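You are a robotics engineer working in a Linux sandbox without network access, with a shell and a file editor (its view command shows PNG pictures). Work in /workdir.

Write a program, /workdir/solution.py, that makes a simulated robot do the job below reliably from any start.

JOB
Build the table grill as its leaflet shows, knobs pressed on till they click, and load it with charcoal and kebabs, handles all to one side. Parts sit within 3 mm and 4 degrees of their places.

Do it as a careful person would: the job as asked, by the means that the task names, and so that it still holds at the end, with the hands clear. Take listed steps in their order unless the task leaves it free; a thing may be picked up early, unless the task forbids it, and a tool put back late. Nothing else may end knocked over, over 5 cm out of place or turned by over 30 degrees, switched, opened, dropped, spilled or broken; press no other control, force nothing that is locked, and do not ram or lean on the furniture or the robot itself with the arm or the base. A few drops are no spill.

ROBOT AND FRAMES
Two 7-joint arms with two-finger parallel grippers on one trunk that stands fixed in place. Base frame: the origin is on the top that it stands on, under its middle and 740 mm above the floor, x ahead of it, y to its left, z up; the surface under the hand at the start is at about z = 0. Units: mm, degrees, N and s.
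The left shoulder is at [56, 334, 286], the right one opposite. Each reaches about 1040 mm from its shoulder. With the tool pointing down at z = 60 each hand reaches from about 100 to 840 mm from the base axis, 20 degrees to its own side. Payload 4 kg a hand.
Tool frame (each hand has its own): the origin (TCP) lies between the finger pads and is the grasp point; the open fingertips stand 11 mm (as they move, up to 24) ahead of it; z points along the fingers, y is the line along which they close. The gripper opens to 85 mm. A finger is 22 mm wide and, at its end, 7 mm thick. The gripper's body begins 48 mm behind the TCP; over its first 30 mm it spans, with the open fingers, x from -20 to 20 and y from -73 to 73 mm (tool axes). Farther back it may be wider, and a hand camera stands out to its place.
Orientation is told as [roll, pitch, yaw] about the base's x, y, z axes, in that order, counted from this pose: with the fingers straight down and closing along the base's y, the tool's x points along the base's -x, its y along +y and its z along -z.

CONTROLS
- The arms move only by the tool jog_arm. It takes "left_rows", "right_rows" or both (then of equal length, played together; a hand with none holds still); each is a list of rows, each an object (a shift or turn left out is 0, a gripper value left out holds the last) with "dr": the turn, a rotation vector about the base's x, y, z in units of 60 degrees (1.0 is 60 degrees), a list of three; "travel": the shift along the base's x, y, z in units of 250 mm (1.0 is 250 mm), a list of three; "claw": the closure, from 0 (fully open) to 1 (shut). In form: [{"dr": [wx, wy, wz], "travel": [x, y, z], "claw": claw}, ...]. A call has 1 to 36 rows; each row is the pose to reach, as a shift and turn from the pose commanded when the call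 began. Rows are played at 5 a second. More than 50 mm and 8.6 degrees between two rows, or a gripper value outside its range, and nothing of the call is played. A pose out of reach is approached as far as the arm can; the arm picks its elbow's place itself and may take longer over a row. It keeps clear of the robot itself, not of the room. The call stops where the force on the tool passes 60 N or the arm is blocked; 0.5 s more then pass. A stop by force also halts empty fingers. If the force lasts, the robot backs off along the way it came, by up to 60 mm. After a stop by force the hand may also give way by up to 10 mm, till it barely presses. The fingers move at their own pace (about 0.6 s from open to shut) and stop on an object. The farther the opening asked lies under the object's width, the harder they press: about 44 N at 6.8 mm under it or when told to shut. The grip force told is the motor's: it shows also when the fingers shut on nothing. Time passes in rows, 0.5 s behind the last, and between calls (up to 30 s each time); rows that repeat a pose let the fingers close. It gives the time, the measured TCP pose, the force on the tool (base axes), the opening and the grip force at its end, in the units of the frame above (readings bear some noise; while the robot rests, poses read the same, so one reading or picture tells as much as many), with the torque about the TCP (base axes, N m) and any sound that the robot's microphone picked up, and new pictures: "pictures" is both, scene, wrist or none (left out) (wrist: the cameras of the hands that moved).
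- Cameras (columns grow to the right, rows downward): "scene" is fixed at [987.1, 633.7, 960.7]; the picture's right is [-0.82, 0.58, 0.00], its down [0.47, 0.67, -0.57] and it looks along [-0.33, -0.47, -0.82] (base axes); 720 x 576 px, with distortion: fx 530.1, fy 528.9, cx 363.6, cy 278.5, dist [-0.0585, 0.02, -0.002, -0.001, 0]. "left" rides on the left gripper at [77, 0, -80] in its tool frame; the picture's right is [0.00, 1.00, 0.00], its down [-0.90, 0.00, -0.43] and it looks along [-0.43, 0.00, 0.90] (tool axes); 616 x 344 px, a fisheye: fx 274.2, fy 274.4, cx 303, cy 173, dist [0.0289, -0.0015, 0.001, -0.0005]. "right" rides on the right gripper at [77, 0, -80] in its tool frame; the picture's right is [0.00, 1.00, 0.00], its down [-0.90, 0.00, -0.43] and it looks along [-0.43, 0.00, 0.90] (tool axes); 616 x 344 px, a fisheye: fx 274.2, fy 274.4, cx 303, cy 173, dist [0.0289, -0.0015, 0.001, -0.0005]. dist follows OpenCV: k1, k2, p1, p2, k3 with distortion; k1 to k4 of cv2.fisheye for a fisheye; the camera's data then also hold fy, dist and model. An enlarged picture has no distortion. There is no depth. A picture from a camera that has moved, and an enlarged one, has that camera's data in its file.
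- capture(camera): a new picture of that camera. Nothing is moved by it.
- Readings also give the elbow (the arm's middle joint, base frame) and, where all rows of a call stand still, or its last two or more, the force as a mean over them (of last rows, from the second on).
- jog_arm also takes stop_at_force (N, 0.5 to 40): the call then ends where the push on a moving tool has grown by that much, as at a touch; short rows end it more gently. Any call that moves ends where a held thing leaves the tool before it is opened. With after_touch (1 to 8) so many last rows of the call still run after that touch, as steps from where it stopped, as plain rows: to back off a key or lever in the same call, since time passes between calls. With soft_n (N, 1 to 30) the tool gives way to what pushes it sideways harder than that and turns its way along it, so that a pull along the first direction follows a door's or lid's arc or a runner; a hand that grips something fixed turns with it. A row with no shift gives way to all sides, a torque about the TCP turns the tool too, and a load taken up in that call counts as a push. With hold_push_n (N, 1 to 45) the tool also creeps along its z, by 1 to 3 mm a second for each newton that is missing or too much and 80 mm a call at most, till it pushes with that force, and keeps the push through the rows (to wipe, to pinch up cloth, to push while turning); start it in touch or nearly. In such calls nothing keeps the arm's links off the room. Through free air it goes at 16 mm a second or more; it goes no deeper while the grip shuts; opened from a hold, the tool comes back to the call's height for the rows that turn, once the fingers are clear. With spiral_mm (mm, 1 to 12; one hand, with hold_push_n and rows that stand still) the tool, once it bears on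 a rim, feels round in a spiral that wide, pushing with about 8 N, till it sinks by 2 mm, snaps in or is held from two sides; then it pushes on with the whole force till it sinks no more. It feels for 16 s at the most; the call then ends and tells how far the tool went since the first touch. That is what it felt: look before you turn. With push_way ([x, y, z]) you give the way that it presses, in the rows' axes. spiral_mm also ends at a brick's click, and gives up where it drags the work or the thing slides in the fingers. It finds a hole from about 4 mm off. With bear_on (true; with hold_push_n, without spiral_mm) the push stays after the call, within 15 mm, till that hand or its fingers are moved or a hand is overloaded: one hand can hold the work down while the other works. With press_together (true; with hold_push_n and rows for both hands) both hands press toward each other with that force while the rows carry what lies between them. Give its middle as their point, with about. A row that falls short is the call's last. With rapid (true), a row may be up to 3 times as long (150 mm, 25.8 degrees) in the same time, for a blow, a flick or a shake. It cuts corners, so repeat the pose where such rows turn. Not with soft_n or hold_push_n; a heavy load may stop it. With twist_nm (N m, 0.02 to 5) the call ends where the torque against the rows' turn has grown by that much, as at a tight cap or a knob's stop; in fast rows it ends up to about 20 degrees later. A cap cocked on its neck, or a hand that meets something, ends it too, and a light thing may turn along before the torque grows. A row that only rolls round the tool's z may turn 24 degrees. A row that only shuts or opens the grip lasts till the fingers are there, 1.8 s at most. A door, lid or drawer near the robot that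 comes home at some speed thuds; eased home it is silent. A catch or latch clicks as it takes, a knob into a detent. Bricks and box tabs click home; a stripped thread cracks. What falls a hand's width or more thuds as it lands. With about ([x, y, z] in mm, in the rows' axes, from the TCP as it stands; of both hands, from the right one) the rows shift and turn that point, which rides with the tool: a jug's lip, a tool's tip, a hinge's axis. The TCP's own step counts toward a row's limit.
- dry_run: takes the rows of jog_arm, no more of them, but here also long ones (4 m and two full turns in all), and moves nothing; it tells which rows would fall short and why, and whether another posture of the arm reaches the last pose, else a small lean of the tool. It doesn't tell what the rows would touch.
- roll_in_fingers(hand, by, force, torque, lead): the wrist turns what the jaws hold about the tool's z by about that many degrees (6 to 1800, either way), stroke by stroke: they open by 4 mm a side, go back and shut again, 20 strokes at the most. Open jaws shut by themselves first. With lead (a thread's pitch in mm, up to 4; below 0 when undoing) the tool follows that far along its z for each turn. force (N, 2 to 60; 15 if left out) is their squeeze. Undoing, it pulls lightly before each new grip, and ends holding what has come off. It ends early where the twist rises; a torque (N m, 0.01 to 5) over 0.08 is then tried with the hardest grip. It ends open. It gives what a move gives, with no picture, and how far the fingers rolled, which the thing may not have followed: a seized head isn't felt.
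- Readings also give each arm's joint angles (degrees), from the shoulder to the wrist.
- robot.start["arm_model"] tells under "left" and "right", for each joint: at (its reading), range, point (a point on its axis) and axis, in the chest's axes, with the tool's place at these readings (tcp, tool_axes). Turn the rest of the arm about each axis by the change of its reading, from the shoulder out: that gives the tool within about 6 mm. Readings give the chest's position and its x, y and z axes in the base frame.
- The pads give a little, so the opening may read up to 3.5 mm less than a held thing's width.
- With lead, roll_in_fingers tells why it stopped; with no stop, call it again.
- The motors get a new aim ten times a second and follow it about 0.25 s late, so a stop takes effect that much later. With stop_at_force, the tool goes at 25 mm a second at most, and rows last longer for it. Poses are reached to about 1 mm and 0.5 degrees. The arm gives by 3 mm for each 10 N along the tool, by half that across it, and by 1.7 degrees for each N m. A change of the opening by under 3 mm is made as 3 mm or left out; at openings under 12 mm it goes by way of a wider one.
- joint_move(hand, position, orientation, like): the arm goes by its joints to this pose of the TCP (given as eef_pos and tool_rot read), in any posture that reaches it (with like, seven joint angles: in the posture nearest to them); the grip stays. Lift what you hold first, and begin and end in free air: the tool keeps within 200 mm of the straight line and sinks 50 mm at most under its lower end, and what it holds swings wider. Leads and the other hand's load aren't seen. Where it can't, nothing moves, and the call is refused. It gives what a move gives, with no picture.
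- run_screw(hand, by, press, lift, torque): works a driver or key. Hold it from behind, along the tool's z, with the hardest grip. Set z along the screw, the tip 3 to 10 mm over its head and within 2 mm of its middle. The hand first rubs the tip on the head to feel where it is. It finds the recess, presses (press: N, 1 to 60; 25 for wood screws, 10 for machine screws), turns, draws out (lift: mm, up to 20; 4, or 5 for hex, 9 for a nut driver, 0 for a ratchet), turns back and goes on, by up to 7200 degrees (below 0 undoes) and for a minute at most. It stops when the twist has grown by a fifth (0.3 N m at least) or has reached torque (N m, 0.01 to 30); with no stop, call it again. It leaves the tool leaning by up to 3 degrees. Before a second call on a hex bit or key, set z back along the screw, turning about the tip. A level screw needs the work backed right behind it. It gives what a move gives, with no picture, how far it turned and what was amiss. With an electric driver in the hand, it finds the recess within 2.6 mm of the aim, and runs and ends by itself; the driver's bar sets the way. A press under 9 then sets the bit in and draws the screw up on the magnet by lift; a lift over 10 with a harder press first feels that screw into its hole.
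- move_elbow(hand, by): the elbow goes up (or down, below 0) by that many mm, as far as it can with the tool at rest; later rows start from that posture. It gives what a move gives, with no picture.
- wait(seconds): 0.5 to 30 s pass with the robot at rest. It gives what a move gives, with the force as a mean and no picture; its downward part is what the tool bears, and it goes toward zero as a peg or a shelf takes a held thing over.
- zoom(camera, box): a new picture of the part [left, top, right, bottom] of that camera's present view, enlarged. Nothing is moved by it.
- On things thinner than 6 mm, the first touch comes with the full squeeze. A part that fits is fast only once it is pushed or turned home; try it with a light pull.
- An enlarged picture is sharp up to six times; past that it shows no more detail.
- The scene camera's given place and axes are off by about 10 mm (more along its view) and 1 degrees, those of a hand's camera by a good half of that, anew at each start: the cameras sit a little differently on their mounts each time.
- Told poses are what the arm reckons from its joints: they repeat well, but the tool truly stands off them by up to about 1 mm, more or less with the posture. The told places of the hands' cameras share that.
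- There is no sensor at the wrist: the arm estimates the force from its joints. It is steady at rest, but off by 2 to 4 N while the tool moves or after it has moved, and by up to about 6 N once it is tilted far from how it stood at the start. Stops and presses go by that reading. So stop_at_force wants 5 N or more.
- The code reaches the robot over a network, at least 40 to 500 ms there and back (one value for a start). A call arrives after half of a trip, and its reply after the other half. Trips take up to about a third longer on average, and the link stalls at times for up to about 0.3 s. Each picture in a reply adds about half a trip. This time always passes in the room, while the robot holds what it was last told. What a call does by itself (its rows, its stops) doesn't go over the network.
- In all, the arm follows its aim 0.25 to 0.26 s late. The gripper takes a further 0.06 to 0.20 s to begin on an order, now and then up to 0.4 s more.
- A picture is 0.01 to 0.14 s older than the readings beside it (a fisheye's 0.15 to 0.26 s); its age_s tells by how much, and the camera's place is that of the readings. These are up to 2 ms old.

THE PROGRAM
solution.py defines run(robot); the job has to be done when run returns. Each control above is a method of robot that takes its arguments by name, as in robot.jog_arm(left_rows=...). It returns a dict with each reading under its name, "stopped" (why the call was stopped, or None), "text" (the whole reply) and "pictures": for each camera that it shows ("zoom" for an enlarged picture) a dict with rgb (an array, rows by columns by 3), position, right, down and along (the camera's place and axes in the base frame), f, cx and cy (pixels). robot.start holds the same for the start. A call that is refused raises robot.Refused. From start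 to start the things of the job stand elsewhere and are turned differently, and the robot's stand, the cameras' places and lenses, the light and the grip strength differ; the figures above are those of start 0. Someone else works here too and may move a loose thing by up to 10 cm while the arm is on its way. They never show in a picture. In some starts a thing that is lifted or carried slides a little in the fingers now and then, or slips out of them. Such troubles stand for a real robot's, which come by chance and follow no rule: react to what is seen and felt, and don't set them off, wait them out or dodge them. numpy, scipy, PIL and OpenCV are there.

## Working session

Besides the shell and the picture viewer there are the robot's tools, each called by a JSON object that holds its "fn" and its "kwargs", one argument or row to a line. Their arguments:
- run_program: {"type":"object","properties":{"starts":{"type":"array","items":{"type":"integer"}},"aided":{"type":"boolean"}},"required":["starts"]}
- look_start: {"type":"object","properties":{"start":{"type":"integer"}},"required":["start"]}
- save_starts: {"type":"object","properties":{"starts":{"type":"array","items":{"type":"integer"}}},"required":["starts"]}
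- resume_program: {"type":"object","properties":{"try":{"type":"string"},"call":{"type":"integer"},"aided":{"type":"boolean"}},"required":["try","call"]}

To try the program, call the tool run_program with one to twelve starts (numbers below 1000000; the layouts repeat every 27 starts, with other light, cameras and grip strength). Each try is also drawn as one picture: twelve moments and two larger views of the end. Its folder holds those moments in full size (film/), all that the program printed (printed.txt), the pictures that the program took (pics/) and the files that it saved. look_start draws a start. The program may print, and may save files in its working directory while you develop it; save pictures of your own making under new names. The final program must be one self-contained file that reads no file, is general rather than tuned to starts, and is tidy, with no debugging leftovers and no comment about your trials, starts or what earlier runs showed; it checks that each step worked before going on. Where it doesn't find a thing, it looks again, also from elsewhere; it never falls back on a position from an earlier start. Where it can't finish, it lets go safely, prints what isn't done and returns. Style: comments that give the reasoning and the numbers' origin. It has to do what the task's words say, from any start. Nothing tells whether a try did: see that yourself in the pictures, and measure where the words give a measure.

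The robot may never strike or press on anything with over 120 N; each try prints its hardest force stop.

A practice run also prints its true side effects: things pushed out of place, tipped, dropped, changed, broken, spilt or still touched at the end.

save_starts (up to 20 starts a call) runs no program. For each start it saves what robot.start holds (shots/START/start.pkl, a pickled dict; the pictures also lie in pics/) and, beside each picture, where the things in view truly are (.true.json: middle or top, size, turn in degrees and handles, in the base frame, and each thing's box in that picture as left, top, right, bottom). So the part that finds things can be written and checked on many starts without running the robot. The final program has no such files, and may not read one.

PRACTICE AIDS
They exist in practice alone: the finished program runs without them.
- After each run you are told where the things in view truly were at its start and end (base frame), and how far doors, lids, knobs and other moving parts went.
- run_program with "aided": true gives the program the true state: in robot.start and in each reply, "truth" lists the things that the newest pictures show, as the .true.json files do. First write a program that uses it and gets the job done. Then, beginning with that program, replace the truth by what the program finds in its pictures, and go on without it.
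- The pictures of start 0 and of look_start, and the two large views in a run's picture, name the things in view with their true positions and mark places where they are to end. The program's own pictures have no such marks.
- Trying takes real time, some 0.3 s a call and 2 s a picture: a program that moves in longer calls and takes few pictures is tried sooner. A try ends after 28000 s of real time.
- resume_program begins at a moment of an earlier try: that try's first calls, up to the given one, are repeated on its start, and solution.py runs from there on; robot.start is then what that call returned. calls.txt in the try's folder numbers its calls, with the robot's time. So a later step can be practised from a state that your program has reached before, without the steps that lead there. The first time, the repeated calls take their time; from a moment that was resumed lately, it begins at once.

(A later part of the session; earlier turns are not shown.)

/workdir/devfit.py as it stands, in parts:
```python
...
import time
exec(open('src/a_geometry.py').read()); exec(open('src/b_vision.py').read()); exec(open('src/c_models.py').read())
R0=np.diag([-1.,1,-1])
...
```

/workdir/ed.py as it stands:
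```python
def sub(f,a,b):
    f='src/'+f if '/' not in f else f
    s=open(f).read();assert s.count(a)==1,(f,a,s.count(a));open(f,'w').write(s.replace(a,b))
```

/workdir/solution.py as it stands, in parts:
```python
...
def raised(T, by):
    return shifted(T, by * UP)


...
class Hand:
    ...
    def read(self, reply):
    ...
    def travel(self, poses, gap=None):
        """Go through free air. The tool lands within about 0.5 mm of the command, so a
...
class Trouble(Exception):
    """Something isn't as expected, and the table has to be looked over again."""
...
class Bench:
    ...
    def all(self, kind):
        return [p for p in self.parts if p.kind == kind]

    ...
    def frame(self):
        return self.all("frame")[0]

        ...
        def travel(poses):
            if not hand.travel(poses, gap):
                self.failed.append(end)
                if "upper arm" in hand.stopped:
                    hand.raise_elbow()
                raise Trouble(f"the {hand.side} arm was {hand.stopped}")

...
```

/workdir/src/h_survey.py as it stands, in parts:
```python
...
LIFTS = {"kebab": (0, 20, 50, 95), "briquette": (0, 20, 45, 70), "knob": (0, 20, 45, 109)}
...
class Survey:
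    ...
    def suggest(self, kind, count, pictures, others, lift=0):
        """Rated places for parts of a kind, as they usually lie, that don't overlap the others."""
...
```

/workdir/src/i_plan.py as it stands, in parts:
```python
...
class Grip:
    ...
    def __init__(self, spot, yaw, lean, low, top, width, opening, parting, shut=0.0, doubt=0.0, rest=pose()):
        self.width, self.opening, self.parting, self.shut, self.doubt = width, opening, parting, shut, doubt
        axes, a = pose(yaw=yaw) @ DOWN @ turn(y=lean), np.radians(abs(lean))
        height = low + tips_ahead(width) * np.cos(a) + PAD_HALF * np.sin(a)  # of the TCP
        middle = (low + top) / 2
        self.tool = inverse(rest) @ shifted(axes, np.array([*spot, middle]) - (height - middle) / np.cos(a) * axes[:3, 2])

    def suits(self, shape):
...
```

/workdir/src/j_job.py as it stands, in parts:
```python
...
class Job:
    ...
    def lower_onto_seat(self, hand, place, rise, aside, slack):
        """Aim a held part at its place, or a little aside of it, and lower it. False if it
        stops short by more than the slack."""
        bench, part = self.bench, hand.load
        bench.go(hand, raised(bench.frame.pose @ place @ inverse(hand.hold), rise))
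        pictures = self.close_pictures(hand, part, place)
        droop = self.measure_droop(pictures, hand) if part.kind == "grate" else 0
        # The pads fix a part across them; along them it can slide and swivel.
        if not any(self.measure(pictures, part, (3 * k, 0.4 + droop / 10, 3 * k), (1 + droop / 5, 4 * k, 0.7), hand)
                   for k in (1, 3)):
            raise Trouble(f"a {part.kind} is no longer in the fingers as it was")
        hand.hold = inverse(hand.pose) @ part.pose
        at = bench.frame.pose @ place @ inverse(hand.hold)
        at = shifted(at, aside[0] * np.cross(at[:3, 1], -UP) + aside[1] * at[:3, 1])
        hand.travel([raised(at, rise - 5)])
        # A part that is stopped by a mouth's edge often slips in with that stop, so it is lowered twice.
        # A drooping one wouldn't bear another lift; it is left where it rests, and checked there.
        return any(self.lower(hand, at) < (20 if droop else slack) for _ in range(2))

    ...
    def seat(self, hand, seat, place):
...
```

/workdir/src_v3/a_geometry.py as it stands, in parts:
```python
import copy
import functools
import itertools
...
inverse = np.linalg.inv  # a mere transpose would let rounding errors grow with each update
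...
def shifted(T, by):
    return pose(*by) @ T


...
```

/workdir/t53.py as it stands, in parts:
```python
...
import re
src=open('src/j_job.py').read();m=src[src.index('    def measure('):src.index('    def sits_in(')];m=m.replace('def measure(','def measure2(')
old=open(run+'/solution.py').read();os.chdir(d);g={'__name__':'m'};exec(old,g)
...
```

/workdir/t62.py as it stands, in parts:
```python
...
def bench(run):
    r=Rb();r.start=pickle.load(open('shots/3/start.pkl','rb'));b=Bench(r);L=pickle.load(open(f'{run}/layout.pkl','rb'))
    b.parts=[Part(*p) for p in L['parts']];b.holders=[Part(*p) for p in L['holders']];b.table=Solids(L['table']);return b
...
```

```bash
cd /workdir && cat src/h_survey.py; cat dev/log.py; cat ev.sh lg.sh
```

```text
# ----------------------------------------------------------------------------
# Looking the table over.
# ----------------------------------------------------------------------------
# The big and tall parts come first, as they hide the others.
COUNTS = {"long wall": 2, "short wall": 2, "grate": 1, "pan": 1, "kebab": 4, "briquette": 5, "knob": 4}
LIES_AT = {"long wall": 10.0, "short wall": 10.0, "kebab": 4.0}  # on the rack's board and the tray
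# A part that fell may lie higher: on a low thing, or if it is small, in or on the grill.
LIFTS = {"kebab": (0, 20, 50, 95), "briquette": (0, 20, 45, 70), "knob": (0, 20, 45, 109)}
# How far such a part may be tilted and turned about its own axes, where it shows.
ASKEW = {"kebab": (0, 6, 4), "briquette": (12, 10, 8), "knob": (14, 14, 0)}
SHAKES = [sense * shake for shake in np.diag([16, 8, 12, 10, 6, 0])[:5] for sense in (1, -1)]
VOXEL = 8.0
# Each hand looks down on its half of the table from four spots, turning its camera as it goes.
VIEW_SPOTS = {"left": [(470, 400), (720, 400), (720, 150), (470, 150)],
              "right": [(470, -260), (720, -260), (720, -50), (470, -50)]}


def fit_part(part, pictures, screens, shift, angle, own_axes=False):
    """Move a part to where it fits the pictures. It may be off by a shift and by an angle
    about its middle, both in the room's axes or in its own."""
    pivot = part.pose @ pose(*part.shape.middle) if own_axes else pose(*part.middle)
    unknowns, within = Unknowns(), inverse(pivot) @ part.pose
    move = unknowns.add(shift, angle)
    fit = Fit([seen_by(p, part.shape, lambda x: pivot @ move(x) @ within, screens) for p in pictures], unknowns.sigma)
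    part.pose = pivot @ move(fit.x) @ within
    return fit


def fit_lying(part, pictures, screens, shift):
    """The same for a part that can only have slid and turned on what it lies on."""
    height, spins = part.pose[2, 3], part.kind == "knob" and tilt_of(part.pose) < 20  # no turn of that shows
    angle = 0 if spins else np.degrees(shift / LOOKS[part.kind].half[0])
    fit = fit_part(part, best_pictures(pictures, part, screens), screens, (shift, shift, 0.7), (0, 0, angle))
    part.pose[2, 3] = height  # it was free only to take up the camera's error
    return fit


def best_pictures(pictures, part, screens):
    """The four pictures that show most of a part, and largest."""
    def worth(picture):
        distance = np.linalg.norm(picture.pose[:3, 3] - part.middle)
        return in_view(picture, part.samples(), screens).mean() ** 2 * picture.focal[0] / distance

    return sorted(pictures, key=worth)[-4:]


def ways_to_lie(part):
    """The poses that look alike from afar. A knob may stand on either end or lie on its
    side, and a large part that doesn't lie as usual may be upside down."""
    spins = [turn()]
    if part.kind == "knob":
        spins += [turn(y=180)] + [pose(yaw=yaw) @ turn(y=90) for yaw in range(0, 360, 30)]
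    elif part.kind not in LIFTS and (tilt_of(part.pose) > 1 or part.pose[2, 2] < 0):
        spins += [turn(y=180)]
    return [part.pose @ pose(*part.shape.middle) @ spin @ pose(*-part.shape.middle) for spin in spins]


def fit_freely(part, close, wide, screens):
    """Move a part to where it fits best, whichever way it lies. Parallel edges can hold a fit
    at a wrong tilt or a bar's width too far, so it is shaken out of there a few times."""
    angle, middle = np.array(ASKEW.get(part.kind, (8, 5, 3))), pose(*part.shape.middle)

    def fitted(T):
        trial = Part(part.kind, T)
        for pictures, shift, spread in ((wide, 6, 1.0), (close, 2.5, 0.5), (close, 1, 0.2)):
            fit = fit_part(trial, pictures, screens, shift, angle * spread, own_axes=True)
        return fit.merit(), fit, trial.pose

    results = [fitted(T) for T in ways_to_lie(part)]
    for shake in () if part.kind == "knob" else SHAKES:
        results.append(fitted(max(results, key=lambda r: r[0])[2] @ middle @ twist(shake) @ inverse(middle)))
    _, fit, part.pose = max(results, key=lambda r: r[0])
    return fit


def likeliest_pose(shape, evidence, rng):
    """The pose, of all in space, that gathers most evidence in a shape, and the share of its
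    points that have some. Poses are drawn at random, and then ever closer about the best."""
    outline = shape.points[::1 + len(shape.points) // 30] - shape.middle
    points, corner = np.r_[0.93 * outline, 0.5 * outline], np.r_[REACHED_AREA[0], -VOXEL]
    places = corner + VOXEL * np.array(np.unravel_index(np.argsort(-evidence, None)[:2000], evidence.shape)).T
    places, spins = np.tile(places, (3, 1)), Rotation.random(6000, rng)
    for shift in np.geomspace(25, 1, 25):
        spots = points @ spins.inv().as_matrix() + places[:, None]
        gathered = map_coordinates(evidence, ((spots - corner) / VOXEL).T, order=1, cval=evidence.min())
        best = np.argsort(-gathered.sum(0))[:300]
        result = from_axes(spins[best[0]].as_matrix(), places[best[0]]), np.mean(gathered[:, best[0]] > 0)
        shakes = shift * rng.normal(size=(3000, 6)) * rng.uniform(size=(3000, 1))
        places = places[best.repeat(10)] + shakes[:, :3]
        spins = Rotation.from_rotvec(shakes[:, 3:], degrees=True) * spins[best.repeat(10)]
    return result[0] @ pose(*-shape.middle), result[1]


class Survey:
    def __init__(self, bench):
        self.bench, self.rounds, self.done = bench, 0, False

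    def look_round(self):
        """Pictures of the whole table; each round takes them from other sides."""
        bench, pictures = self.bench, []
        self.rounds += 1
        for hand, sense in zip(bench.hands, (1, -1)):
            for k, spot in enumerate(VIEW_SPOTS[hand.side], self.rounds - 1):
                aside = 30 * np.sin(np.array([2.4, 1.3]) * (self.rounds - 1))
                bench.view(hand, np.array([*spot + aside, 20.0]), 180 + sense * (-110, -40, 40, 110)[k % 4], 260)
                pictures.append(bench.picture(hand))
        return pictures

    def scene_picture(self):
        self.bench.park(*self.bench.hands)
        return self.bench.picture(None, box(*REACHED_AREA.T, (0, 260)))

    def suggest(self, kind, count, pictures, others, lift=0):
        """Rated places for parts of a kind, as they usually lie, that don't overlap the others."""
        look, screens = LOOKS[kind], self.bench.screens()
        view = TopView(pictures, self.bench.cover(kind), REACHED_AREA, look.height + lift, look.tone)
        ways = [pose(z=LIES_AT.get(kind, 0) + lift, yaw=yaw) for yaw in ((0, 180) if kind == "kebab" else (0,))]
        if kind == "briquette" and lift == 20:  # one that stands on its end shows at that height too
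            ways += [pose(yaw=yaw) @ BRIQUETTE_ON_END for yaw in (0, 20, 40)]
        for x, y, yaw, score in view.best_places(look, 3 * count + 5):
            for way in ways:
                part = Part(kind, pose(x, y, 0, yaw) @ way)
                if score > 0.25 and not any(map(part.overlaps, others)):
                    yield np.sqrt(score) * fit_lying(part, pictures, screens, 3).support, part

    def suggest_askew(self, kind, pictures):
        """A rated pose for a large part that may lie any way round: each picture that shows
        its tone at a point over the table speaks for that point, and each other against it."""
        axes = [np.arange(low, high, VOXEL) for low, high in (*REACHED_AREA.T, (-VOXEL, 200))]
        grid = np.stack(np.meshgrid(*axes, indexing="ij"), -1)
        free = (self.bench.table.distance(grid.reshape(-1, 3)).reshape(grid.shape[:3]) < 50) & (grid[..., 2] >= 0)
        tone, views = tone_at(grid[free], LOOKS[kind].tone, pictures, self.bench.cover(kind))
        evidence = np.full(free.shape, -5.0)
        evidence[free] = views * (tone - 0.55)
        T, share = likeliest_pose(SHAPES[kind], evidence, np.random.default_rng(self.rounds))
        return 0.5 * share, Part(kind, T)

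    def find(self, kind, count, pictures, least=0.45):
        """Add up to count parts of a kind that lie free and as usual."""
        bench = self.bench
        for rating, part in sorted(self.suggest(kind, count, pictures, bench.parts), key=lambda r: -r[0]):
            if rating > least and len(bench.all(kind)) < count and not any(map(part.overlaps, bench.parts)):
                bench.parts.append(part)

    def find_leaflet(self, overviews, pictures):
        """The leaflet faces away from the robot, somewhere on the table's near half. The scene
        camera proposes its place. The printed panels suit a sheet that is shifted by a panel's
        width too, so its place is the one where all four of its sides show."""
        def sides_shown(fit):
            _, y, z = np.vstack([s.shape.points[s.index] for s in fit.sights]).T
            hits = np.concatenate([s.hits for s in fit.sights])
            return np.prod([(hits[side].sum() + 1) / (side.sum() + 5) for side in (y < -209, y > 209, z < 1, z > 256)])

        screens, rated = self.bench.screens(), []
        for x, y in itertools.product((310, 390), range(-200, 401, 60)):
            leaflet = Part("leaflet", pose(x, y))
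            fit_part(leaflet, overviews, screens, (35, 30, 0), (0, 0, 8))
            if all(apart(leaflet.pose, other.pose)[0] > 10 for _, other in rated):
                rated.append((fit_part(leaflet, overviews + pictures, screens, (8, 8, 0), (0, 0, 1.5)), leaflet))
        rated = [(sides_shown(fit), leaflet) for fit, leaflet in rated if fit.support > 0.4]
        if not rated:
            raise Trouble("the leaflet isn't to be seen")
        self.bench.parts.append(max(rated, key=lambda r: r[0])[1])

    def calibrate(self):
        """Calibrate all cameras on the frame. Returns the wide pictures taken on the way."""
        bench, frame, wide, places = self.bench, self.bench.frame, [], {}
        for hand in bench.hands[::-1]:
            close = []
            for roll in (55, 140, 220, 305)[::1 if hand.roll < 180 else -1]:
                bench.view(hand, apply(frame.pose, (0, 0, 40)), roll, 240)
                close.append(bench.picture(hand, frame.corners()))
                wide.append(bench.picture(hand))
            of_pads = bench.picture(hand, apply(hand.pose, OPEN_PADS.corners))
            frame.pose, fit = calibrate_hand(hand.camera, of_pads, close, frame.pose)
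            if min(s.hits.mean() for s in fit.sights) < 0.65:
                raise Trouble(f"the {hand.side} camera doesn't see the frame alike from all sides")
            places[hand] = frame.pose[:3, 3]
        # Each arm is a mm or two off. They are made to agree on the frame, with the table at z = 0.
        frame.pose = pose(*np.mean([*places.values()], 0) * LEVEL, yaw_of(frame.pose))
        for hand, place in places.items():
            hand.correct_by(frame.pose[:3, 3] - place)
        bench.park(*bench.hands)
        fit = calibrate_scene(bench.scene, [bench.picture(), bench.picture(None, frame.corners())], frame.pose)
        if fit.support < 0.5:
            raise Trouble("the scene camera doesn't see the frame where the hands do")
        return wide

    def first_look(self):
        bench = self.bench
        bench.parts = []
        for hand in bench.hands:
            hand.unwind_shoulder()
        pictures = self.look_round()
        for hand in bench.hands:
            align_with_pads(hand.camera, [p for p in pictures if p.camera is hand.camera])
        self.find("frame", 1, pictures, least=0.3)  # the cameras' angles aren't calibrated yet
        if not bench.parts:
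            raise Trouble("the frame isn't to be seen")
        pictures += self.calibrate() + [self.scene_picture()]
        self.find_leaflet([bench.scene.lens, bench.picture()], pictures)
        for kind, count in COUNTS.items():
            self.find(kind, count, pictures)
            self.search(kind, pictures)
        # The rack and the tray lie centred under their parts.
        for holder, parts in (("rack", bench.all("long wall") + bench.all("short wall")), ("tray", bench.all("kebab"))):
            if parts:
                middle = np.mean([p.middle for p in parts], 0) * LEVEL
                bench.holders.append(Part(holder, pose(*middle, yaw_of(parts[0].pose))))
        feet = np.vstack([p.corners() for p in bench.parts + bench.holders if p.kind != "leaflet"]) * LEVEL
        bench.table = Solids.of([np.r_[feet - 500 * UP, feet + 500 * UP]])
        self.done = True

    # --- after a trouble ---
    def find_frame_again(self, pictures):
        """Look for the frame where it was, and then ever farther from there."""
        bench, before = self.bench, self.bench.frame.pose
        for shift in sorted(itertools.product((0, -45, 45, -90, 90), repeat=2), key=np.linalg.norm):
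            bench.move_frame(shifted(before, (*shift, 0)))
            for spread in (1.0, 0.2):
                fit = self.fit_frame(best_pictures(pictures, bench.frame, Solids()), 18 * spread, 9 * spread)
            if fit.support > 0.6:
                # Wide pictures are good to 4 mm only, so they can't better what was known.
                if np.abs(bench.frame.corners() - bench.frame.corners(before)).max() < 4:
                    bench.move_frame(before)
                else:
                    self.fit_frame(bench.look_closely([bench.frame])[0], 3, 1)
                return
        bench.move_frame(before)
        raise Trouble("the frame isn't to be seen")

    def fit_frame(self, pictures, shift, angle):
        bench = self.bench
        frame = copy.copy(bench.frame)
        seated = Solids.of(p.corners() for p in bench.parts if p.seat is not None)
        fit = fit_part(frame, pictures, seated, (shift, shift, 0), (0, 0, angle))
        bench.move_frame(frame.pose)
        return fit

    def is_there(self, part, pictures):
        screens, trial = self.bench.screens(part), copy.copy(part)
        if part.kind == "leaflet":
            return fit_part(trial, pictures, screens, (4, 4, 0), (0, 0, 1)).support > 0.4
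        fit = fit_lying(trial, pictures, screens, 2)
        return fit.support > 0.55 and fit.support_across() > 0.35 and self.has_its_tone(part, pictures)

    def has_its_tone(self, part, pictures):
        inner = (part.samples() + part.middle) / 2
        tone, views = tone_at(inner, LOOKS[part.kind].tone, pictures, self.bench.cover(part.kind, part))
        return tone @ views > 0.3 * views.sum()

    def inspect(self, part):
        """Find how a part lies, whichever way that is. False if it isn't there."""
        close, wide = self.bench.look_closely([part])
        fit = fit_freely(part, close, wide, self.bench.screens())
        return fit.support > 0.65 and fit.support_across() > 0.35 and self.has_its_tone(part, wide)

    def search(self, kind, pictures, seats=()):
        """Look for the missing parts of a kind, also in free seats, and inspect the likeliest places."""
        bench, screens, doubts = self.bench, self.bench.screens(), 0
        missing = COUNTS[kind] - len(bench.all(kind))
        if not missing:
            return
        rated = [r for lift in LIFTS.get(kind, (0, 15))
                 for r in self.suggest(kind, missing, pictures, bench.all(kind), lift)]
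        if self.done and kind not in LIFTS:
            rated.append(self.suggest_askew(kind, pictures))
        # The grill is dark and full of edges, so a fit on it proves less than one on the table.
        for part in (Part(kind, bench.frame.pose @ seat) for seat in seats):
            rated.append((0.4 * fit_lying(part, pictures, screens, 2).support, part))
        for rating, part in sorted(rated, key=lambda r: -r[0]):
            if rating < 0.2 or doubts == 3 or len(bench.all(kind)) == COUNTS[kind]:
                break
            if self.has_room(part) and self.has_its_tone(part, pictures):
                if self.inspect(part) and self.has_room(part) and self.lies_clear(part):
                    bench.parts.append(part)
                else:
                    doubts += 1

    def has_room(self, part):
        """Whether a part's middle is no known part's middle, and lies outside all that is known.
        A knob's may lie in a pin, and only a small part's in the hollow of pan or grate."""
        bench = self.bench
        known = bench.screens(*(bench.all("frame") if part.kind == "knob" else []))
        if part.kind not in LIFTS:
            known += Solids.of(p.corners() for p in bench.all("pan") + bench.all("grate"))
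        return (known.distance(part.middle[None])[0] > 0
                and all(np.linalg.norm(p.middle - part.middle) > 15 for p in bench.all(part.kind)))

    def lies_clear(self, part):
        """Whether a part reaches no farther into the table or other parts than a fit may err."""
        shape = part.shape
        half = np.maximum(shape.box.max(0) - shape.middle - 3.5, 0)
        core = apply(part.pose, shape.middle + np.clip(shape.points - shape.middle, -half, half))
        cut = self.bench.screens(self.bench.frame, *self.bench.all("leaflet")).hide(core, part.middle)
        return np.mean(cut | (core[:, 2] < 0)) < 0.05

    def look_again(self, suspect, kind, seats):
        """Forget the suspect part and all that isn't where it was, and search for what is
        missing. A part of the kind may be in one of the seats."""
        bench = self.bench
        pictures = self.look_round() + [self.scene_picture()]
        bench.parts = [p for p in bench.parts if p is not suspect or p.seat is not None]
        self.find_frame_again(pictures)
        bench.parts = [p for p in bench.parts if p is bench.frame or p.seat is not None or self.is_there(p, pictures)]
        if not bench.all("leaflet"):
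            self.find_leaflet([bench.picture()], pictures)
        for other in COUNTS:
            self.search(other, pictures, seats if other == kind else ())
# ---- development only: logs what the program does ----
import time as _t
_L=open('dev.log','w') if __name__!='dv' else None
def _log(*a):
    n=globals().get('REC');s='%3d'%n.n if n else ''
    print(s,*a,file=_L,flush=True)
_FITS=[];_S={}
def _wrap(cls,name,before=None,after=None):
    f=getattr(cls,name)
    def g(*a,**k):
        if before: before(*a,**k)
        try: r=f(*a,**k)
        except Trouble as e:
            if not hasattr(e,'told'): e.told=1;_log('TROUBLE in',name,str(e)[:110],_sup() if _FITS else '',_FITS and '%.2f'%_FITS[-1].support_across());_shot('trouble')
            raise
        if after: after(r,*a,**k)
        return r
    setattr(cls,name,g)
def _p(T): return '[%.1f %.1f %.1f | %.1f %.1f]'%(*T[:3,3],yaw_of(T),np.degrees(np.arccos(np.clip(T[2,2],-1,1))))
def _f(v): return '['+' '.join('%.1f'%x for x in v)+']'
def _shot(tag,fit=None):
    fit=fit or (_FITS and _FITS[-1])
    if not fit or not fit.sights: return
    out={}
    for s in fit.sights:
        im=out.setdefault(id(s.picture),(255*(np.clip(s.picture.smooth[:,:,::-1],0,255)/255.)**.7).astype(np.uint8).copy())
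        for p,h in zip(s.pixels,getattr(s,'hits',np.zeros(len(s.pixels)))): cv2.circle(im,tuple(np.round(p*16).astype(int)),16,(0,255,0) if h else (0,0,255),-1,cv2.LINE_AA,4)
    ims=list(out.values())[:3];H=max(i.shape[0] for i in ims)
    import os;os.makedirs('fits',exist_ok=True)
    cv2.imwrite('fits/%04d_%s.jpg'%(REC.n,tag),np.hstack([np.pad(i,((0,H-i.shape[0]),(0,0),(0,0))) for i in ims]))
_wrap(Fit,'__init__',after=lambda r,s,*a,**k:(_FITS.append(s),len(_FITS)>3 and _FITS.pop(0)))
def _sup(f=None): f=f or _FITS[-1];return ' '.join('%.2f/%d'%(f.support_of([s]),s.outline.sum()) for s in f.sights[:12])
def _play(r,h,poses,gap=None,**o):
    heard=REC.last.get('heard') or ''
    if o or not r or heard or gap in (0,8.5):
        _log('   play',h.side[0],o and list(o.values()),'stop=%s'%str(h.stopped)[:70] if not r else '',heard,'err',_f(h.pose[:3,3]-poses[-1][:3,3]),'F',_f(h.force),'M',_f(np.array(REC.last[h.side+'_ft_torque'])*10),'gap',h.gap,'G %.0f'%h.squeeze)
_wrap(Hand,'play',after=_play)
_wrap(Hand,'swing_elbow',lambda h,p:_S.update(e=h.elbow.copy(),f=h.elbow_fault(h.angles,p),T=h.pose),lambda r,h,p:_log('   swing',h.side,_f(_S['e']),'->',_f(h.elbow),'fault %.0f -> %.0f'%(_S['f'],h.elbow_fault(h.angles,p))))
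def _rd(r,h,reply):
    import re
    m=re.findall(r'.*leant.*',reply.get('text',''))
    if m: _log('   LEANT',m,_f(h.elbow))
_wrap(Hand,'read',after=_rd)
_wrap(Bench,'drive',after=lambda r,b,h,T,g:apart(h.pose,T)[0]>2 and _log('   drive missed',_f(h.pose[:3,3]-T[:3,3])))
_sg=Survey.suggest
def _suggest(s,k,c,p,o,lift=0):
    r=sorted(_sg(s,k,c,p,o,lift),key=lambda r:-r[0]);_log('suggest',k,lift,' '.join('%.2f'%a+_f([*q.pose[:2,3],yaw_of(q.pose)]) for a,q in r[:c+1]));return r
Survey.suggest=_suggest
_wrap(Survey,'find_leaflet',after=lambda r,s,*a:_log('leaflet',[_p(p.pose) for p in s.bench.all('leaflet')]))
_wrap(Survey,'calibrate',after=lambda r,s:_log('calibrated',_p(s.bench.frame.pose),[_f(h.camera.offset) for h in s.bench.hands]))
_wrap(Survey,'find_frame_again',lambda s,p:_S.update(F=s.bench.frame.pose),lambda r,s,p:_log('frame again',_f(difference(_S['F'],s.bench.frame.pose)),'%.2f'%_FITS[-1].support))
_wrap(Survey,'is_there',after=lambda r,s,p,pics:(not r or _FITS[-1].support<.7) and _log('   is_there',r,p.kind,_p(p.pose),'%.2f %.2f'%(_FITS[-1].support,_FITS[-1].support_across()),'tone',_S.get('tone')))
def _tone(r,s,part,pictures):
    t,v=tone_at((part.samples()+part.middle)/2,LOOKS[part.kind].tone,pictures,s.bench.cover(part.kind,part));_S['tone']='%.2f'%(t@v/max(v.sum(),1))
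    if r and t@v<.45*v.sum(): _log('   weak tone',part.kind,_S['tone'])
_wrap(Survey,'has_its_tone',after=_tone)
_ff=fit_freely
def fit_freely(*a):
    _S['best']=_ff(*a);return _S['best']
def _insp(r,s,p):
    best=_S['best']
    _log('inspect',r,p.kind,_p(_S['I']),'->',_p(p.pose),_sup(best),'across %.2f'%best.support_across(),'tone',_S.get('tone'),'merit',int(best.merit()),'clear',s.lies_clear(p),'cpu %.0f'%_t.process_time());_shot('inspect',best)
_wrap(Survey,'inspect',lambda s,p:_S.update(I=p.pose),_insp)
def _b4pick(j,h,g,p): _S['T']=p.pose.copy();_log('PICK',p.kind,h.side,_p(p.pose),'lean %.0f'%tilt_of(p.pose@g.tool),'/ %.0f'%np.degrees(np.arccos(-g.tool[2,2])),'w',g.width,'cpu %.0f'%_t.process_time())
_wrap(Job,'pick',_b4pick,lambda r,j,h,g,p:(_log('   picked; moved',_f(difference(_S['T'],p.pose)),_sup()),_shot('pick')))
def _b4m(j,pics,p,*a): _S['T']=p.pose.copy();_S['F']=j.bench.frame.pose.copy();_S['piv']=a[2].pose.copy() if len(a)>2 else None
def _true_off(p,place):
    tr=REC.last.get('truth',[]);fr=[t for t in tr if 'frame' in t['name']]
    c=p.middle;near=[t for t in tr if np.linalg.norm(t['centre']-c)<12 and p.kind.split()[0][:4] in t['name']]
    if not fr or not near: return ''
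    f=pose(*fr[0]['centre'][:2],0,fr[0]['yaw']+180*(abs(wrap(fr[0]['yaw']-yaw_of(_S['J'].bench.frame.pose)))>90));d=apply(inverse(f),near[0]['centre'])-p.corners(place).mean(0)
    return 'TRUE '+_f(d)+' (meas '+_f(apply(inverse(_S['J'].bench.frame.pose),c)-p.corners(place).mean(0))+') tilt %s'%near[0].get('tilt')
def _am(r,j,pics,p,*a):
    F=j.bench.frame.pose;h=[h for h in j.bench.hands if h.load is p];_S['J']=j
    place=min((s@t for s in j.seats[p.kind] for t in turns(p.kind)),key=lambda s:sum(apart(F@s,p.pose)))
    _log('   measure',('in hand '+_f(difference(_S['piv'],p.pose@inverse(_S['T'])@_S['piv']))+' F '+_f(h[0].force)) if h else ('REVIEW ' if len(pics)>2 else 'SEATED ')+_f(difference(F@place,p.pose))+' '+_true_off(p,place),'frame',_f(difference(_S['F'],F)[[0,1,2,5]]),_sup(),'' if r else 'LOST');_shot('held' if h else 'seated%d'%len(_FITS[-1].sights) if len(pics)<3 else 'review%d'%(p.middle[1]))
_wrap(Job,'measure',_b4m,_am)
def _al(r,j,h,p): _log('   locate %.1f'%r,_f(difference(_S['L'],p.pose)[[0,1,5]]),_sup(),'across %.2f'%_FITS[-1].support_across())
_wrap(Job,'locate',lambda j,h,p:_S.update(L=p.pose.copy()),_al)
_TR=[]
def _truth(r):
    for t in r.get('truth',[]):
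        v=np.r_[t['centre'],t['yaw'] or 0,t.get('tilt') or 0]
        if not any(n==t['name'] and np.abs(v-o).max()<2.5 for n,o in _TR):
            _TR.append((t['name'],v))
            if REC.n>45: _log('      ~',t['name'],_f(v))
for _n in ('advance','recover'): _wrap(Job,_n)
_wrap(Survey,'first_look')
_wrap(Job,'set_down',lambda j,h,p:_log('   down at',_p(p)))
_wrap(Job,'seat',lambda j,h,s,p:_log('   to',_p(p)))
def _layout(r,s):
    import pickle;b=s.bench
    pickle.dump(dict(parts=[(p.kind,p.pose) for p in b.parts],holders=[(p.kind,p.pose) for p in b.holders],table=b.table.parts),open('layout.pkl','wb'))
_wrap(Survey,'first_look',after=_layout)
_wrap(Job,'measure_droop',after=lambda r,j,p,h:_log('   droop',r))
#!/bin/bash
# ev.sh RUN FROM TO: the events of a run
awk -v a=${2:-0} -v b=${3:-9999} '$1>=a && $1<=b' runs/$1/dev.log | grep "PICK\|TROUBLE\|inspect\|down at\|is_there False\|LOST" | sed 's/ (.* hand): the held thing.*//; s/  */ /g; s/merits.*//; s/ cpu.*//; s/TROUBLE in /T:/' | cut -c1-${4:-140}
#!/bin/bash
# lg.sh RUN FROM TO : compact log
awk -v a=$2 -v b=$3 '$1>=a && $1<=b' runs/$1/dev.log | grep -v "picked;\|play . {}\|find [lskbgp]" | sed 's/stop=stopped in row/STOP/; s/ (.* hand): the force on the tool changed by as mu.*  err/ err/; s/  */ /g' | cut -c1-${4:-190}
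```

```bash
cd /workdir && cp -r src src_v4 && cat > /tmp/e.py <<'EOF'
from ed import sub
sub('h_survey.py','''        rated = [r for lift in LIFTS.get(kind, (0, 15))
                 for r in self.suggest(kind, missing, pictures, bench.all(kind), lift)]
''','''        # A large part may lie on a low thing; pan and grate also askew at the height of their seats.
        lifts = LIFTS.get(kind) or (0, 15, *(seat[2, 3] for seat in seats if "wall" not in kind))
        rated = [r for lift in lifts for r in self.suggest(kind, missing, pictures, bench.all(kind), lift)]
''')
sub('j_job.py','''        hand.travel([raised(at, rise - 5)])
''','''        if not hand.travel([raised(at, rise - 5)]):
            raise Trouble(f"the {hand.side} arm was {hand.stopped}")
''')
EOF
PYTHONPATH=. python /tmp/e.py && python build.py && awk 'length>120{print FILENAME": "FNR": "length}' src/*.py; python -m pyflakes solution.py 2>&1 | head; cat dev/trace.py | head -60
```

```text
src/i_plan.py: 44: 122
python3.13: No module named pyflakes
# ---- development only: records every call; can replay an earlier record first ----
import pickle as _pk, time as _tm, os as _os
np.set_printoptions(precision=2,suppress=True,linewidth=170)
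def _pack(r):
    r=dict(r)
    if 'pictures' in r: r['pictures']={k:{**p,'rgb':cv2.imencode('.png',np.ascontiguousarray(p['rgb']),[cv2.IMWRITE_PNG_COMPRESSION,1])[1]} for k,p in r['pictures'].items()}
    return r
def _unpack(r):
    r=dict(r)
    if 'pictures' in r: r['pictures']={k:{**p,'rgb':cv2.imdecode(p['rgb'],1)} for k,p in r['pictures'].items()}
    return r
def _records(f):
    out=[]
    with open(f,'rb') as h:
        while True:
            try: out.append(_pk.load(h))
            except Exception: return out
class EndOfRecord(BaseException): pass
class Recorder:
    def __init__(s,robot,old=None,upto=0,write=True):
        s.robot=robot;s.n=0;s.old=_records(old)[:upto+1] if old else []
        s.Refused=robot.Refused if robot else type('Refused',(Exception,),{})
        s.f=open('trace.pkl','wb') if write else None
        s.start=_unpack(s.old[0][2]) if s.old else robot.start
        s.last=s.start;s._put('start',{},s.start)
    def _put(s,name,kw,r):
        if s.f: _pk.dump((name,kw,_pack(r)),s.f);s.f.flush()
    def __getattr__(s,name):
        def call(**kw):
            s.n+=1
            if s.n<len(s.old):
                if s.old[s.n][0]!=name: raise EndOfRecord(f'call {s.n}: {name} but recorded {s.old[s.n][0]}')
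                kw,r=s.old[s.n][1],_unpack(s.old[s.n][2])
            elif s.robot is None: raise EndOfRecord(f'call {s.n}: {name} {str(kw)[:200]}')
            else: r=getattr(s.robot,name)(**kw)
            s._put(name,kw,r);s.last=r
            if '_truth' in globals(): _truth(r)
            return r
        return call
REPLAY=None
_run=run
def run(robot):
    global REC
    REC=Recorder(robot,*(REPLAY or ()))
    t=_tm.time()
    try: _run(REC)
    finally: print('real %.0f s, cpu %.0f s, %d calls'%(_tm.time()-t,_tm.process_time(),REC.n))
```

```bash
cd /workdir && ls runs | tail -30; grep -h "play.*stop=" runs/038_*/dev.log | grep -v "\[9.0\]" | cut -c1-200 | head -20
```

```text
034_start44
034_start45
035_start73
035_start74
035_start75
035_start76
035_start77
035_start78
036_start74
036_start75
036_start76
036_start77
036_start78
036_start79
037_start46
037_start80
037_start81
037_start82
038_start83
038_start84
038_start85
038_start86
038_start87
038_start88
039_start85
039_start89
039_start90
039_start91
039_start92
039_start93
164    play r {} stop=stopped in row 6 (right hand): the held thing left the tool; the comma thud err [-16.2 -313.0 28.1] F [-0.2 -0.5 0.3] M [0.4 -1.7 -0.6] gap 0.0 G 22
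126    play l {} stop=stopped in row 10 (left hand): the held thing left the tool; the comma  err [40.0 -88.9 79.7] F [1.0 -0.9 0.0] M [2.1 1.9 -0.7] gap 0.0 G 24
 75    play l {} stop=stopped in row 6 (left hand): the held thing left the tool; the comman thud err [-80.0 314.5 8.3] F [3.1 0.8 -0.4] M [-1.1 6.5 -0.4] gap 0.0 G 32
307    play l {} stop=stopped in row 6 (left hand): the held thing left the tool; the comman  err [120.7 235.4 25.1] F [-1.2 3.2 1.9] M [-4.3 -1.1 -1.1] gap 7.6 G 0
```

```bash
cd /workdir && cat > /tmp/e.py <<'EOF'
from ed import sub
sub('i_plan.py','''        self.tool = inverse(rest) @ shifted(axes, np.array([*spot, middle]) - (height - middle) / np.cos(a) * axes[:3, 2])
''','''        tcp = np.array([*spot, middle]) - (height - middle) / np.cos(a) * axes[:3, 2]
        self.tool = inverse(rest) @ shifted(axes, tcp)
''')
sub('a_geometry.py','''import copy
''','''"""Builds the table grill in the order of its leaflet, and loads it.

The ash pan goes on the frame and the grate into the pan; the long walls and the
short walls slide into the posts' slots; a knob is pressed on each pin till it
clicks; five briquettes go on the grate, and four kebabs into the long walls'
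notches, with their handles to one side.

There is no depth, so each thing is found by fitting the edges of a model of it to
pictures from several sides, after the cameras have been calibrated on the frame.
A part is measured again before it is gripped, in the hand over its seat, and in
its seat. When anything isn't as expected, the hands put back what they hold, the
table is looked over anew, and the work goes on from what is seen then.
"""
import copy
''')
EOF
PYTHONPATH=. python /tmp/e.py && python build.py dev/log.py dev/trace.py && python -c "import ast;ast.parse(open('solution.py').read())"
```

```text
(no output)
```

{"fn": "run_program", "kwargs": {
  "starts": [94,95,96,97,98,99]
}}

```text
start 94: the program ran to its end; ended at 899 s after 361 calls; force stops 0; side effects: none; picture: runs/040_start94/film.png
truly, at the start (base frame, mm): black grill frame middle [534.0, 80.0, 60.0], turned 96.0 degrees; steel ash pan middle [727.0, -232.0, 10.0], turned 101.0 degrees; iron coal grate middle [443.0, 372.0, 13.0], turned 81.0 degrees; long grill wall middle [487.0, -251.0, 55.0], turned 112.0 degrees; short grill wall middle [565.0, -219.0, 55.0], turned 112.0 degrees; long grill wall middle [448.0, -267.0, 55.0], turned 112.0 degrees; short grill wall middle [526.0, -235.0, 55.0], turned 112.0 degrees; charcoal briquette middle [797.0, -3.0, 14.0], turned 98.0 degrees; charcoal briquette middle [720.0, 7.0, 14.0], turned 76.0 degrees; charcoal briquette middle [820.0, 210.0, 14.0], turned -169.0 degrees; charcoal briquette middle [776.0, 88.0, 14.0], turned 77.0 degrees; charcoal briquette middle [744.0, 163.0, 14.0], turned -80.0 degrees; seekh kebab middle [685.0, 296.0, 16.0], turned 90.0 degrees; seekh kebab middle [685.0, 352.0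, 16.0], turned 90.0 degrees; seekh kebab middle [685.0, 408.0, 16.0], turned 90.0 degrees; seekh kebab middle [685.0, 464.0, 16.0], turned 90.0 degrees
truly, at the end (base frame, mm): black grill frame middle [534.0, 80.0, 60.0], turned 96.0 degrees; steel ash pan middle [534.0, 81.0, 28.0], turned 96.0 degrees; iron coal grate middle [534.0, 80.0, 45.0], turned -84.0 degrees; long grill wall middle [470.0, 74.0, 63.0], turned -84.0 degrees; short grill wall middle [547.0, -43.0, 63.0], turned -174.0 degrees; long grill wall middle [600.0, 87.0, 63.0], turned 96.0 degrees; short grill wall middle [521.0, 205.0, 63.0], turned 6.0 degrees; charcoal briquette middle [539.0, 39.0, 56.0], turned 96.0 degrees; charcoal briquette middle [529.0, 122.0, 56.0], turned -84.0 degrees; charcoal briquette middle [534.0, 80.0, 56.0], turned 96.0 degrees; charcoal briquette middle [542.0, -3.0, 56.0], turned 96.0 degrees; charcoal briquette middle [527.0, 164.0, 56.0], turned 95.0 degrees; seekh kebab middle [551.0, 108.0, 98.0], turned 96.0 degrees; seekh kebab middle [547.0, 158.0, 98.0], turned 96.0 degrees; seekh kebab middle [562.0, 9.0, 98.0], turned 96.0 degrees; seekh kebab middle [557.0, 58.0, 98.0], turned 96.0 degrees
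The grill is built and loaded.
real 1424 s, cpu 119 s, 361 calls

start 95: the program ran to its end; ended at 814 s after 370 calls; force stops 0; side effects: none; picture: runs/040_start95/film.png
truly, at the start (base frame, mm): black grill frame middle [549.0, 65.0, 60.0], turned 86.0 degrees; steel ash pan middle [760.0, -214.0, 10.0], turned 92.0 degrees; iron coal grate middle [499.0, 377.0, 13.0], turned 93.0 degrees; long grill wall middle [541.0, -235.0, 55.0], turned 104.0 degrees; short grill wall middle [622.0, -215.0, 55.0], turned 104.0 degrees; long grill wall middle [500.0, -245.0, 55.0], turned 104.0 degrees; short grill wall middle [582.0, -225.0, 55.0], turned 104.0 degrees; charcoal briquette middle [793.0, -51.0, 14.0], turned -124.0 degrees; charcoal briquette middle [779.0, 18.0, 14.0], turned 102.0 degrees; charcoal briquette middle [762.0, 79.0, 14.0], turned 83.0 degrees; charcoal briquette middle [796.0, 154.0, 14.0], turned 91.0 degrees; charcoal briquette middle [751.0, 213.0, 14.0], turned 86.0 degrees; seekh kebab middle [705.0, 290.0, 16.0], turned 88.0 degrees; seekh kebab middle [707.0, 346.0, 16.0], turned 88.0 degrees; seekh kebab middle [709.0, 402.0, 16.0], turned 88.0 degrees; seekh kebab middle [711.0, 458.0, 16.0], turned 88.0 degrees
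truly, at the end (base frame, mm): black grill frame middle [549.0, 65.0, 60.0], turned 86.0 degrees; steel ash pan middle [548.0, 65.0, 28.0], turned 85.0 degrees; iron coal grate middle [548.0, 65.0, 45.0], turned -94.0 degrees; long grill wall middle [484.0, 70.0, 63.0], turned -94.0 degrees; short grill wall middle [540.0, -59.0, 63.0], turned 176.0 degrees; long grill wall middle [614.0, 60.0, 63.0], turned 86.0 degrees; short grill wall middle [558.0, 190.0, 63.0], turned -5.0 degrees; charcoal briquette middle [556.0, 149.0, 56.0], turned -94.0 degrees; charcoal briquette middle [543.0, -18.0, 56.0], turned -94.0 degrees; charcoal briquette middle [551.0, 107.0, 56.0], turned -94.0 degrees; charcoal briquette middle [549.0, 65.0, 56.0], turned -94.0 degrees; charcoal briquette middle [546.0, 22.0, 56.0], turned 86.0 degrees; seekh kebab middle [570.0, 88.0, 98.0], turned 85.0 degrees; seekh kebab middle [562.0, -11.0, 98.0], turned 86.0 degrees; seekh kebab middle [573.0, 138.0, 98.0], turned 86.0 degrees; seekh kebab middle [566.0, 39.0, 98.0], turned 86.0 degrees
The grill is built and loaded.
real 1301 s, cpu 137 s, 370 calls

start 96: the program ran to its end; ended at 831 s after 371 calls; force stops 0; side effects: none; picture: runs/040_start96/film.png
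truly, at the start (base frame, mm): black grill frame middle [550.0, 80.0, 60.0], turned 90.0 degrees; steel ash pan middle [735.0, -237.0, 10.0], turned 65.0 degrees; iron coal grate middle [459.0, 387.0, 13.0], turned -92.0 degrees; long grill wall middle [495.0, -241.0, 55.0], turned 96.0 degrees; short grill wall middle [579.0, -233.0, 55.0], turned 96.0 degrees; long grill wall middle [454.0, -245.0, 55.0], turned 96.0 degrees; short grill wall middle [537.0, -237.0, 55.0], turned 96.0 degrees; charcoal briquette middle [683.0, 33.0, 14.0], turned 64.0 degrees; charcoal briquette middle [717.0, 110.0, 14.0], turned 121.0 degrees; charcoal briquette middle [798.0, 89.0, 14.0], turned 144.0 degrees; charcoal briquette middle [438.0, 120.0, 14.0], turned 1.0 degrees; charcoal briquette middle [758.0, 213.0, 14.0], turned 177.0 degrees; seekh kebab middle [700.0, 344.0, 16.0], turned 90.0 degrees; seekh kebab middle [700.0, 400.0, 16.0], turned 90.0 degrees; seekh kebab middle [701.0, 456.0, 16.0], turned 90.0 degrees; seekh kebab middle [701.0, 512.0, 16.0], turned 90.0 degrees
truly, at the end (base frame, mm): black grill frame middle [550.0, 80.0, 60.0], turned 90.0 degrees; steel ash pan middle [550.0, 80.0, 28.0], turned 90.0 degrees; iron coal grate middle [551.0, 80.0, 45.0], turned 90.0 degrees; long grill wall middle [485.0, 80.0, 63.0], turned -90.0 degrees; short grill wall middle [550.0, -44.0, 63.0], turned -180.0 degrees; long grill wall middle [616.0, 81.0, 63.0], turned 90.0 degrees; short grill wall middle [550.0, 206.0, 63.0], turned 180.0 degrees; charcoal briquette middle [551.0, -2.0, 56.0], turned 90.0 degrees; charcoal briquette middle [550.0, 165.0, 56.0], turned -90.0 degrees; charcoal briquette middle [550.0, 80.0, 56.0], turned 90.0 degrees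; charcoal briquette middle [550.0, 38.0, 56.0], turned 90.0 degrees; charcoal briquette middle [550.0, 123.0, 56.0], turned -90.0 degrees; seekh kebab middle [571.0, 56.0, 98.0], turned 90.0 degrees; seekh kebab middle [570.0, 155.0, 98.0], turned 90.0 degrees; seekh kebab middle [570.0, 6.0, 98.0], turned 90.0 degrees; seekh kebab middle [570.0, 105.0, 98.0], turned 90.0 degrees
The grill is built and loaded.
real 1345 s, cpu 113 s, 371 calls

start 97: the program ran to its end; ended at 1218 s after 530 calls; force stops 0; side effects: none; picture: runs/040_start97/film.png
truly, at the start (base frame, mm): black grill frame middle [551.0, 62.0, 60.0], turned 89.0 degrees; steel ash pan middle [693.0, -214.0, 10.0], turned 77.0 degrees; iron coal grate middle [463.0, 441.0, 13.0], turned -131.0 degrees; long grill wall middle [477.0, -215.0, 55.0], turned 91.0 degrees; short grill wall middle [561.0, -214.0, 55.0], turned 91.0 degrees; long grill wall middle [435.0, -216.0, 55.0], turned 91.0 degrees; short grill wall middle [519.0, -215.0, 55.0], turned 91.0 degrees; charcoal briquette middle [779.0, -47.0, 14.0], turned 109.0 degrees; charcoal briquette middle [678.0, 43.0, 14.0], turned -118.0 degrees; charcoal briquette middle [820.0, 83.0, 14.0], turned -176.0 degrees; charcoal briquette middle [793.0, 160.0, 14.0], turned 75.0 degrees; charcoal briquette middle [696.0, 136.0, 14.0], turned 147.0 degrees; seekh kebab middle [716.0, 338.0, 16.0], turned 92.0 degrees; seekh kebab middle [714.0, 394.0, 16.0], turned 92.0 degrees; seekh kebab middle [712.0, 450.0, 16.0], turned 92.0 degrees; seekh kebab middle [710.0, 506.0, 16.0], turned 92.0 degrees
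truly, at the end (base frame, mm): black grill frame middle [551.0, 62.0, 60.0], turned 89.0 degrees; steel ash pan middle [551.0, 63.0, 28.0], turned 89.0 degrees; iron coal grate middle [552.0, 63.0, 45.0], turned 89.0 degrees; long grill wall middle [616.0, 61.0, 63.0], turned 89.0 degrees; short grill wall middle [549.0, -62.0, 63.0], turned 179.0 degrees; long grill wall middle [486.0, 63.0, 63.0], turned -91.0 degrees; short grill wall middle [554.0, 187.0, 63.0], turned -1.0 degrees; charcoal briquette middle [551.0, 20.0, 56.0], turned 89.0 degrees; charcoal briquette middle [552.0, 104.0, 56.0], turned -91.0 degrees; charcoal briquette middle [552.0, 61.0, 56.0], turned 89.0 degrees; charcoal briquette middle [552.0, 146.0, 56.0], turned -91.0 degrees; charcoal briquette middle [550.0, -22.0, 56.0], turned 89.0 degrees; seekh kebab middle [571.0, 37.0, 98.0], turned 89.0 degrees; seekh kebab middle [573.0, 138.0, 98.0], turned 89.0 degrees; seekh kebab middle [570.0, -13.0, 98.0], turned 89.0 degrees; seekh kebab middle [572.0, 87.0, 98.0], turned 89.0 degrees
Trouble: the right arm was stopped in row 4 (right hand): the held thing left the tool
Trouble: the left arm was stopped in row 6 (left hand): the held thing left the tool
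Trouble: the left arm was stopped in row 5 (left hand): the held thing left the tool
Trouble: the right arm was stopped in row 4 (right hand): the held thing left the tool
The grill is built and loaded.
real 1871 s, cpu 238 s, 530 calls

start 98: the program ran to its end; ended at 879 s after 373 calls; force stops 0; side effects: none; picture: runs/040_start98/film.png
truly, at the start (base frame, mm): black grill frame middle [541.0, 97.0, 60.0], turned 91.0 degrees; steel ash pan middle [715.0, -226.0, 10.0], turned 96.0 degrees; iron coal grate middle [395.0, 445.0, 13.0], turned -2.0 degrees; long grill wall middle [520.0, -220.0, 55.0], turned 85.0 degrees; short grill wall middle [604.0, -227.0, 55.0], turned 85.0 degrees; long grill wall middle [478.0, -217.0, 55.0], turned 85.0 degrees; short grill wall middle [562.0, -223.0, 55.0], turned 85.0 degrees; charcoal briquette middle [762.0, -49.0, 14.0], turned -94.0 degrees; charcoal briquette middle [823.0, 157.0, 14.0], turned -85.0 degrees; charcoal briquette middle [767.0, 50.0, 14.0], turned -108.0 degrees; charcoal briquette middle [690.0, 172.0, 14.0], turned -118.0 degrees; charcoal briquette middle [760.0, 241.0, 14.0], turned 90.0 degrees; seekh kebab middle [686.0, 309.0, 16.0], turned 89.0 degrees; seekh kebab middle [687.0, 365.0, 16.0], turned 89.0 degrees; seekh kebab middle [689.0, 421.0, 16.0], turned 89.0 degrees; seekh kebab middle [690.0, 477.0, 16.0], turned 89.0 degrees
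truly, at the end (base frame, mm): black grill frame middle [541.0, 97.0, 60.0], turned 91.0 degrees; steel ash pan middle [541.0, 97.0, 28.0], turned 91.0 degrees; iron coal grate middle [541.0, 98.0, 45.0], turned 90.0 degrees; long grill wall middle [476.0, 96.0, 63.0], turned -89.0 degrees; short grill wall middle [540.0, 222.0, 63.0], turned 1.0 degrees; long grill wall middle [606.0, 97.0, 63.0], turned 91.0 degrees; short grill wall middle [541.0, -28.0, 63.0], turned -180.0 degrees; charcoal briquette middle [541.0, 181.0, 56.0], turned 91.0 degrees; charcoal briquette middle [540.0, 97.0, 56.0], turned 90.0 degrees; charcoal briquette middle [540.0, 139.0, 56.0], turned 91.0 degrees; charcoal briquette middle [542.0, 12.0, 56.0], turned 90.0 degrees; charcoal briquette middle [541.0, 55.0, 56.0], turned 91.0 degrees; seekh kebab middle [562.0, 72.0, 98.0], turned 91.0 degrees; seekh kebab middle [561.0, 22.0, 98.0], turned 90.0 degrees; seekh kebab middle [561.0, 172.0, 98.0], turned 90.0 degrees; seekh kebab middle [560.0, 122.0, 98.0], turned 90.0 degrees
The grill is built and loaded.
real 1416 s, cpu 143 s, 373 calls

start 99: the program ran to its end; ended at 772 s after 367 calls; force stops 0; side effects: none; picture: runs/040_start99/film.png
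truly, at the start (base frame, mm): black grill frame middle [550.0, 80.0, 60.0], turned 90.0 degrees; steel ash pan middle [729.0, -219.0, 10.0], turned 98.0 degrees; iron coal grate middle [431.0, 423.0, 13.0], turned 166.0 degrees; long grill wall middle [438.0, -244.0, 55.0], turned 93.0 degrees; short grill wall middle [522.0, -239.0, 55.0], turned 93.0 degrees; long grill wall middle [396.0, -246.0, 55.0], turned 93.0 degrees; short grill wall middle [480.0, -241.0, 55.0], turned 93.0 degrees; charcoal briquette middle [741.0, -49.0, 14.0], turned 85.0 degrees; charcoal briquette middle [726.0, 64.0, 14.0], turned -1.0 degrees; charcoal briquette middle [695.0, 191.0, 14.0], turned -49.0 degrees; charcoal briquette middle [769.0, 162.0, 14.0], turned 10.0 degrees; charcoal briquette middle [793.0, 87.0, 14.0], turned -65.0 degrees; seekh kebab middle [701.0, 287.0, 16.0], turned 87.0 degrees; seekh kebab middle [704.0, 342.0, 16.0], turned 87.0 degrees; seekh kebab middle [707.0, 398.0, 16.0], turned 87.0 degrees; seekh kebab middle [711.0, 454.0, 16.0], turned 87.0 degrees
truly, at the end (base frame, mm): black grill frame middle [550.0, 80.0, 60.0], turned 90.0 degrees; steel ash pan middle [549.0, 81.0, 28.0], turned 90.0 degrees; iron coal grate middle [550.0, 82.0, 45.0], turned -90.0 degrees; long grill wall middle [485.0, 81.0, 63.0], turned -90.0 degrees; short grill wall middle [550.0, -45.0, 63.0], turned -180.0 degrees; long grill wall middle [615.0, 80.0, 63.0], turned 90.0 degrees; short grill wall middle [550.0, 205.0, 63.0], turned 180.0 degrees; charcoal briquette middle [550.0, 80.0, 56.0], turned -90.0 degrees; charcoal briquette middle [549.0, -4.0, 56.0], turned -90.0 degrees; charcoal briquette middle [549.0, 165.0, 56.0], turned 90.0 degrees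; charcoal briquette middle [550.0, 122.0, 56.0], turned -90.0 degrees; charcoal briquette middle [550.0, 38.0, 56.0], turned -90.0 degrees; seekh kebab middle [570.0, 105.0, 98.0], turned 90.0 degrees; seekh kebab middle [570.0, 5.0, 98.0], turned 89.0 degrees; seekh kebab middle [570.0, 155.0, 98.0], turned 89.0 degrees; seekh kebab middle [571.0, 56.0, 98.0], turned 89.0 degrees
The grill is built and loaded.
real 1283 s, cpu 116 s, 367 calls
```

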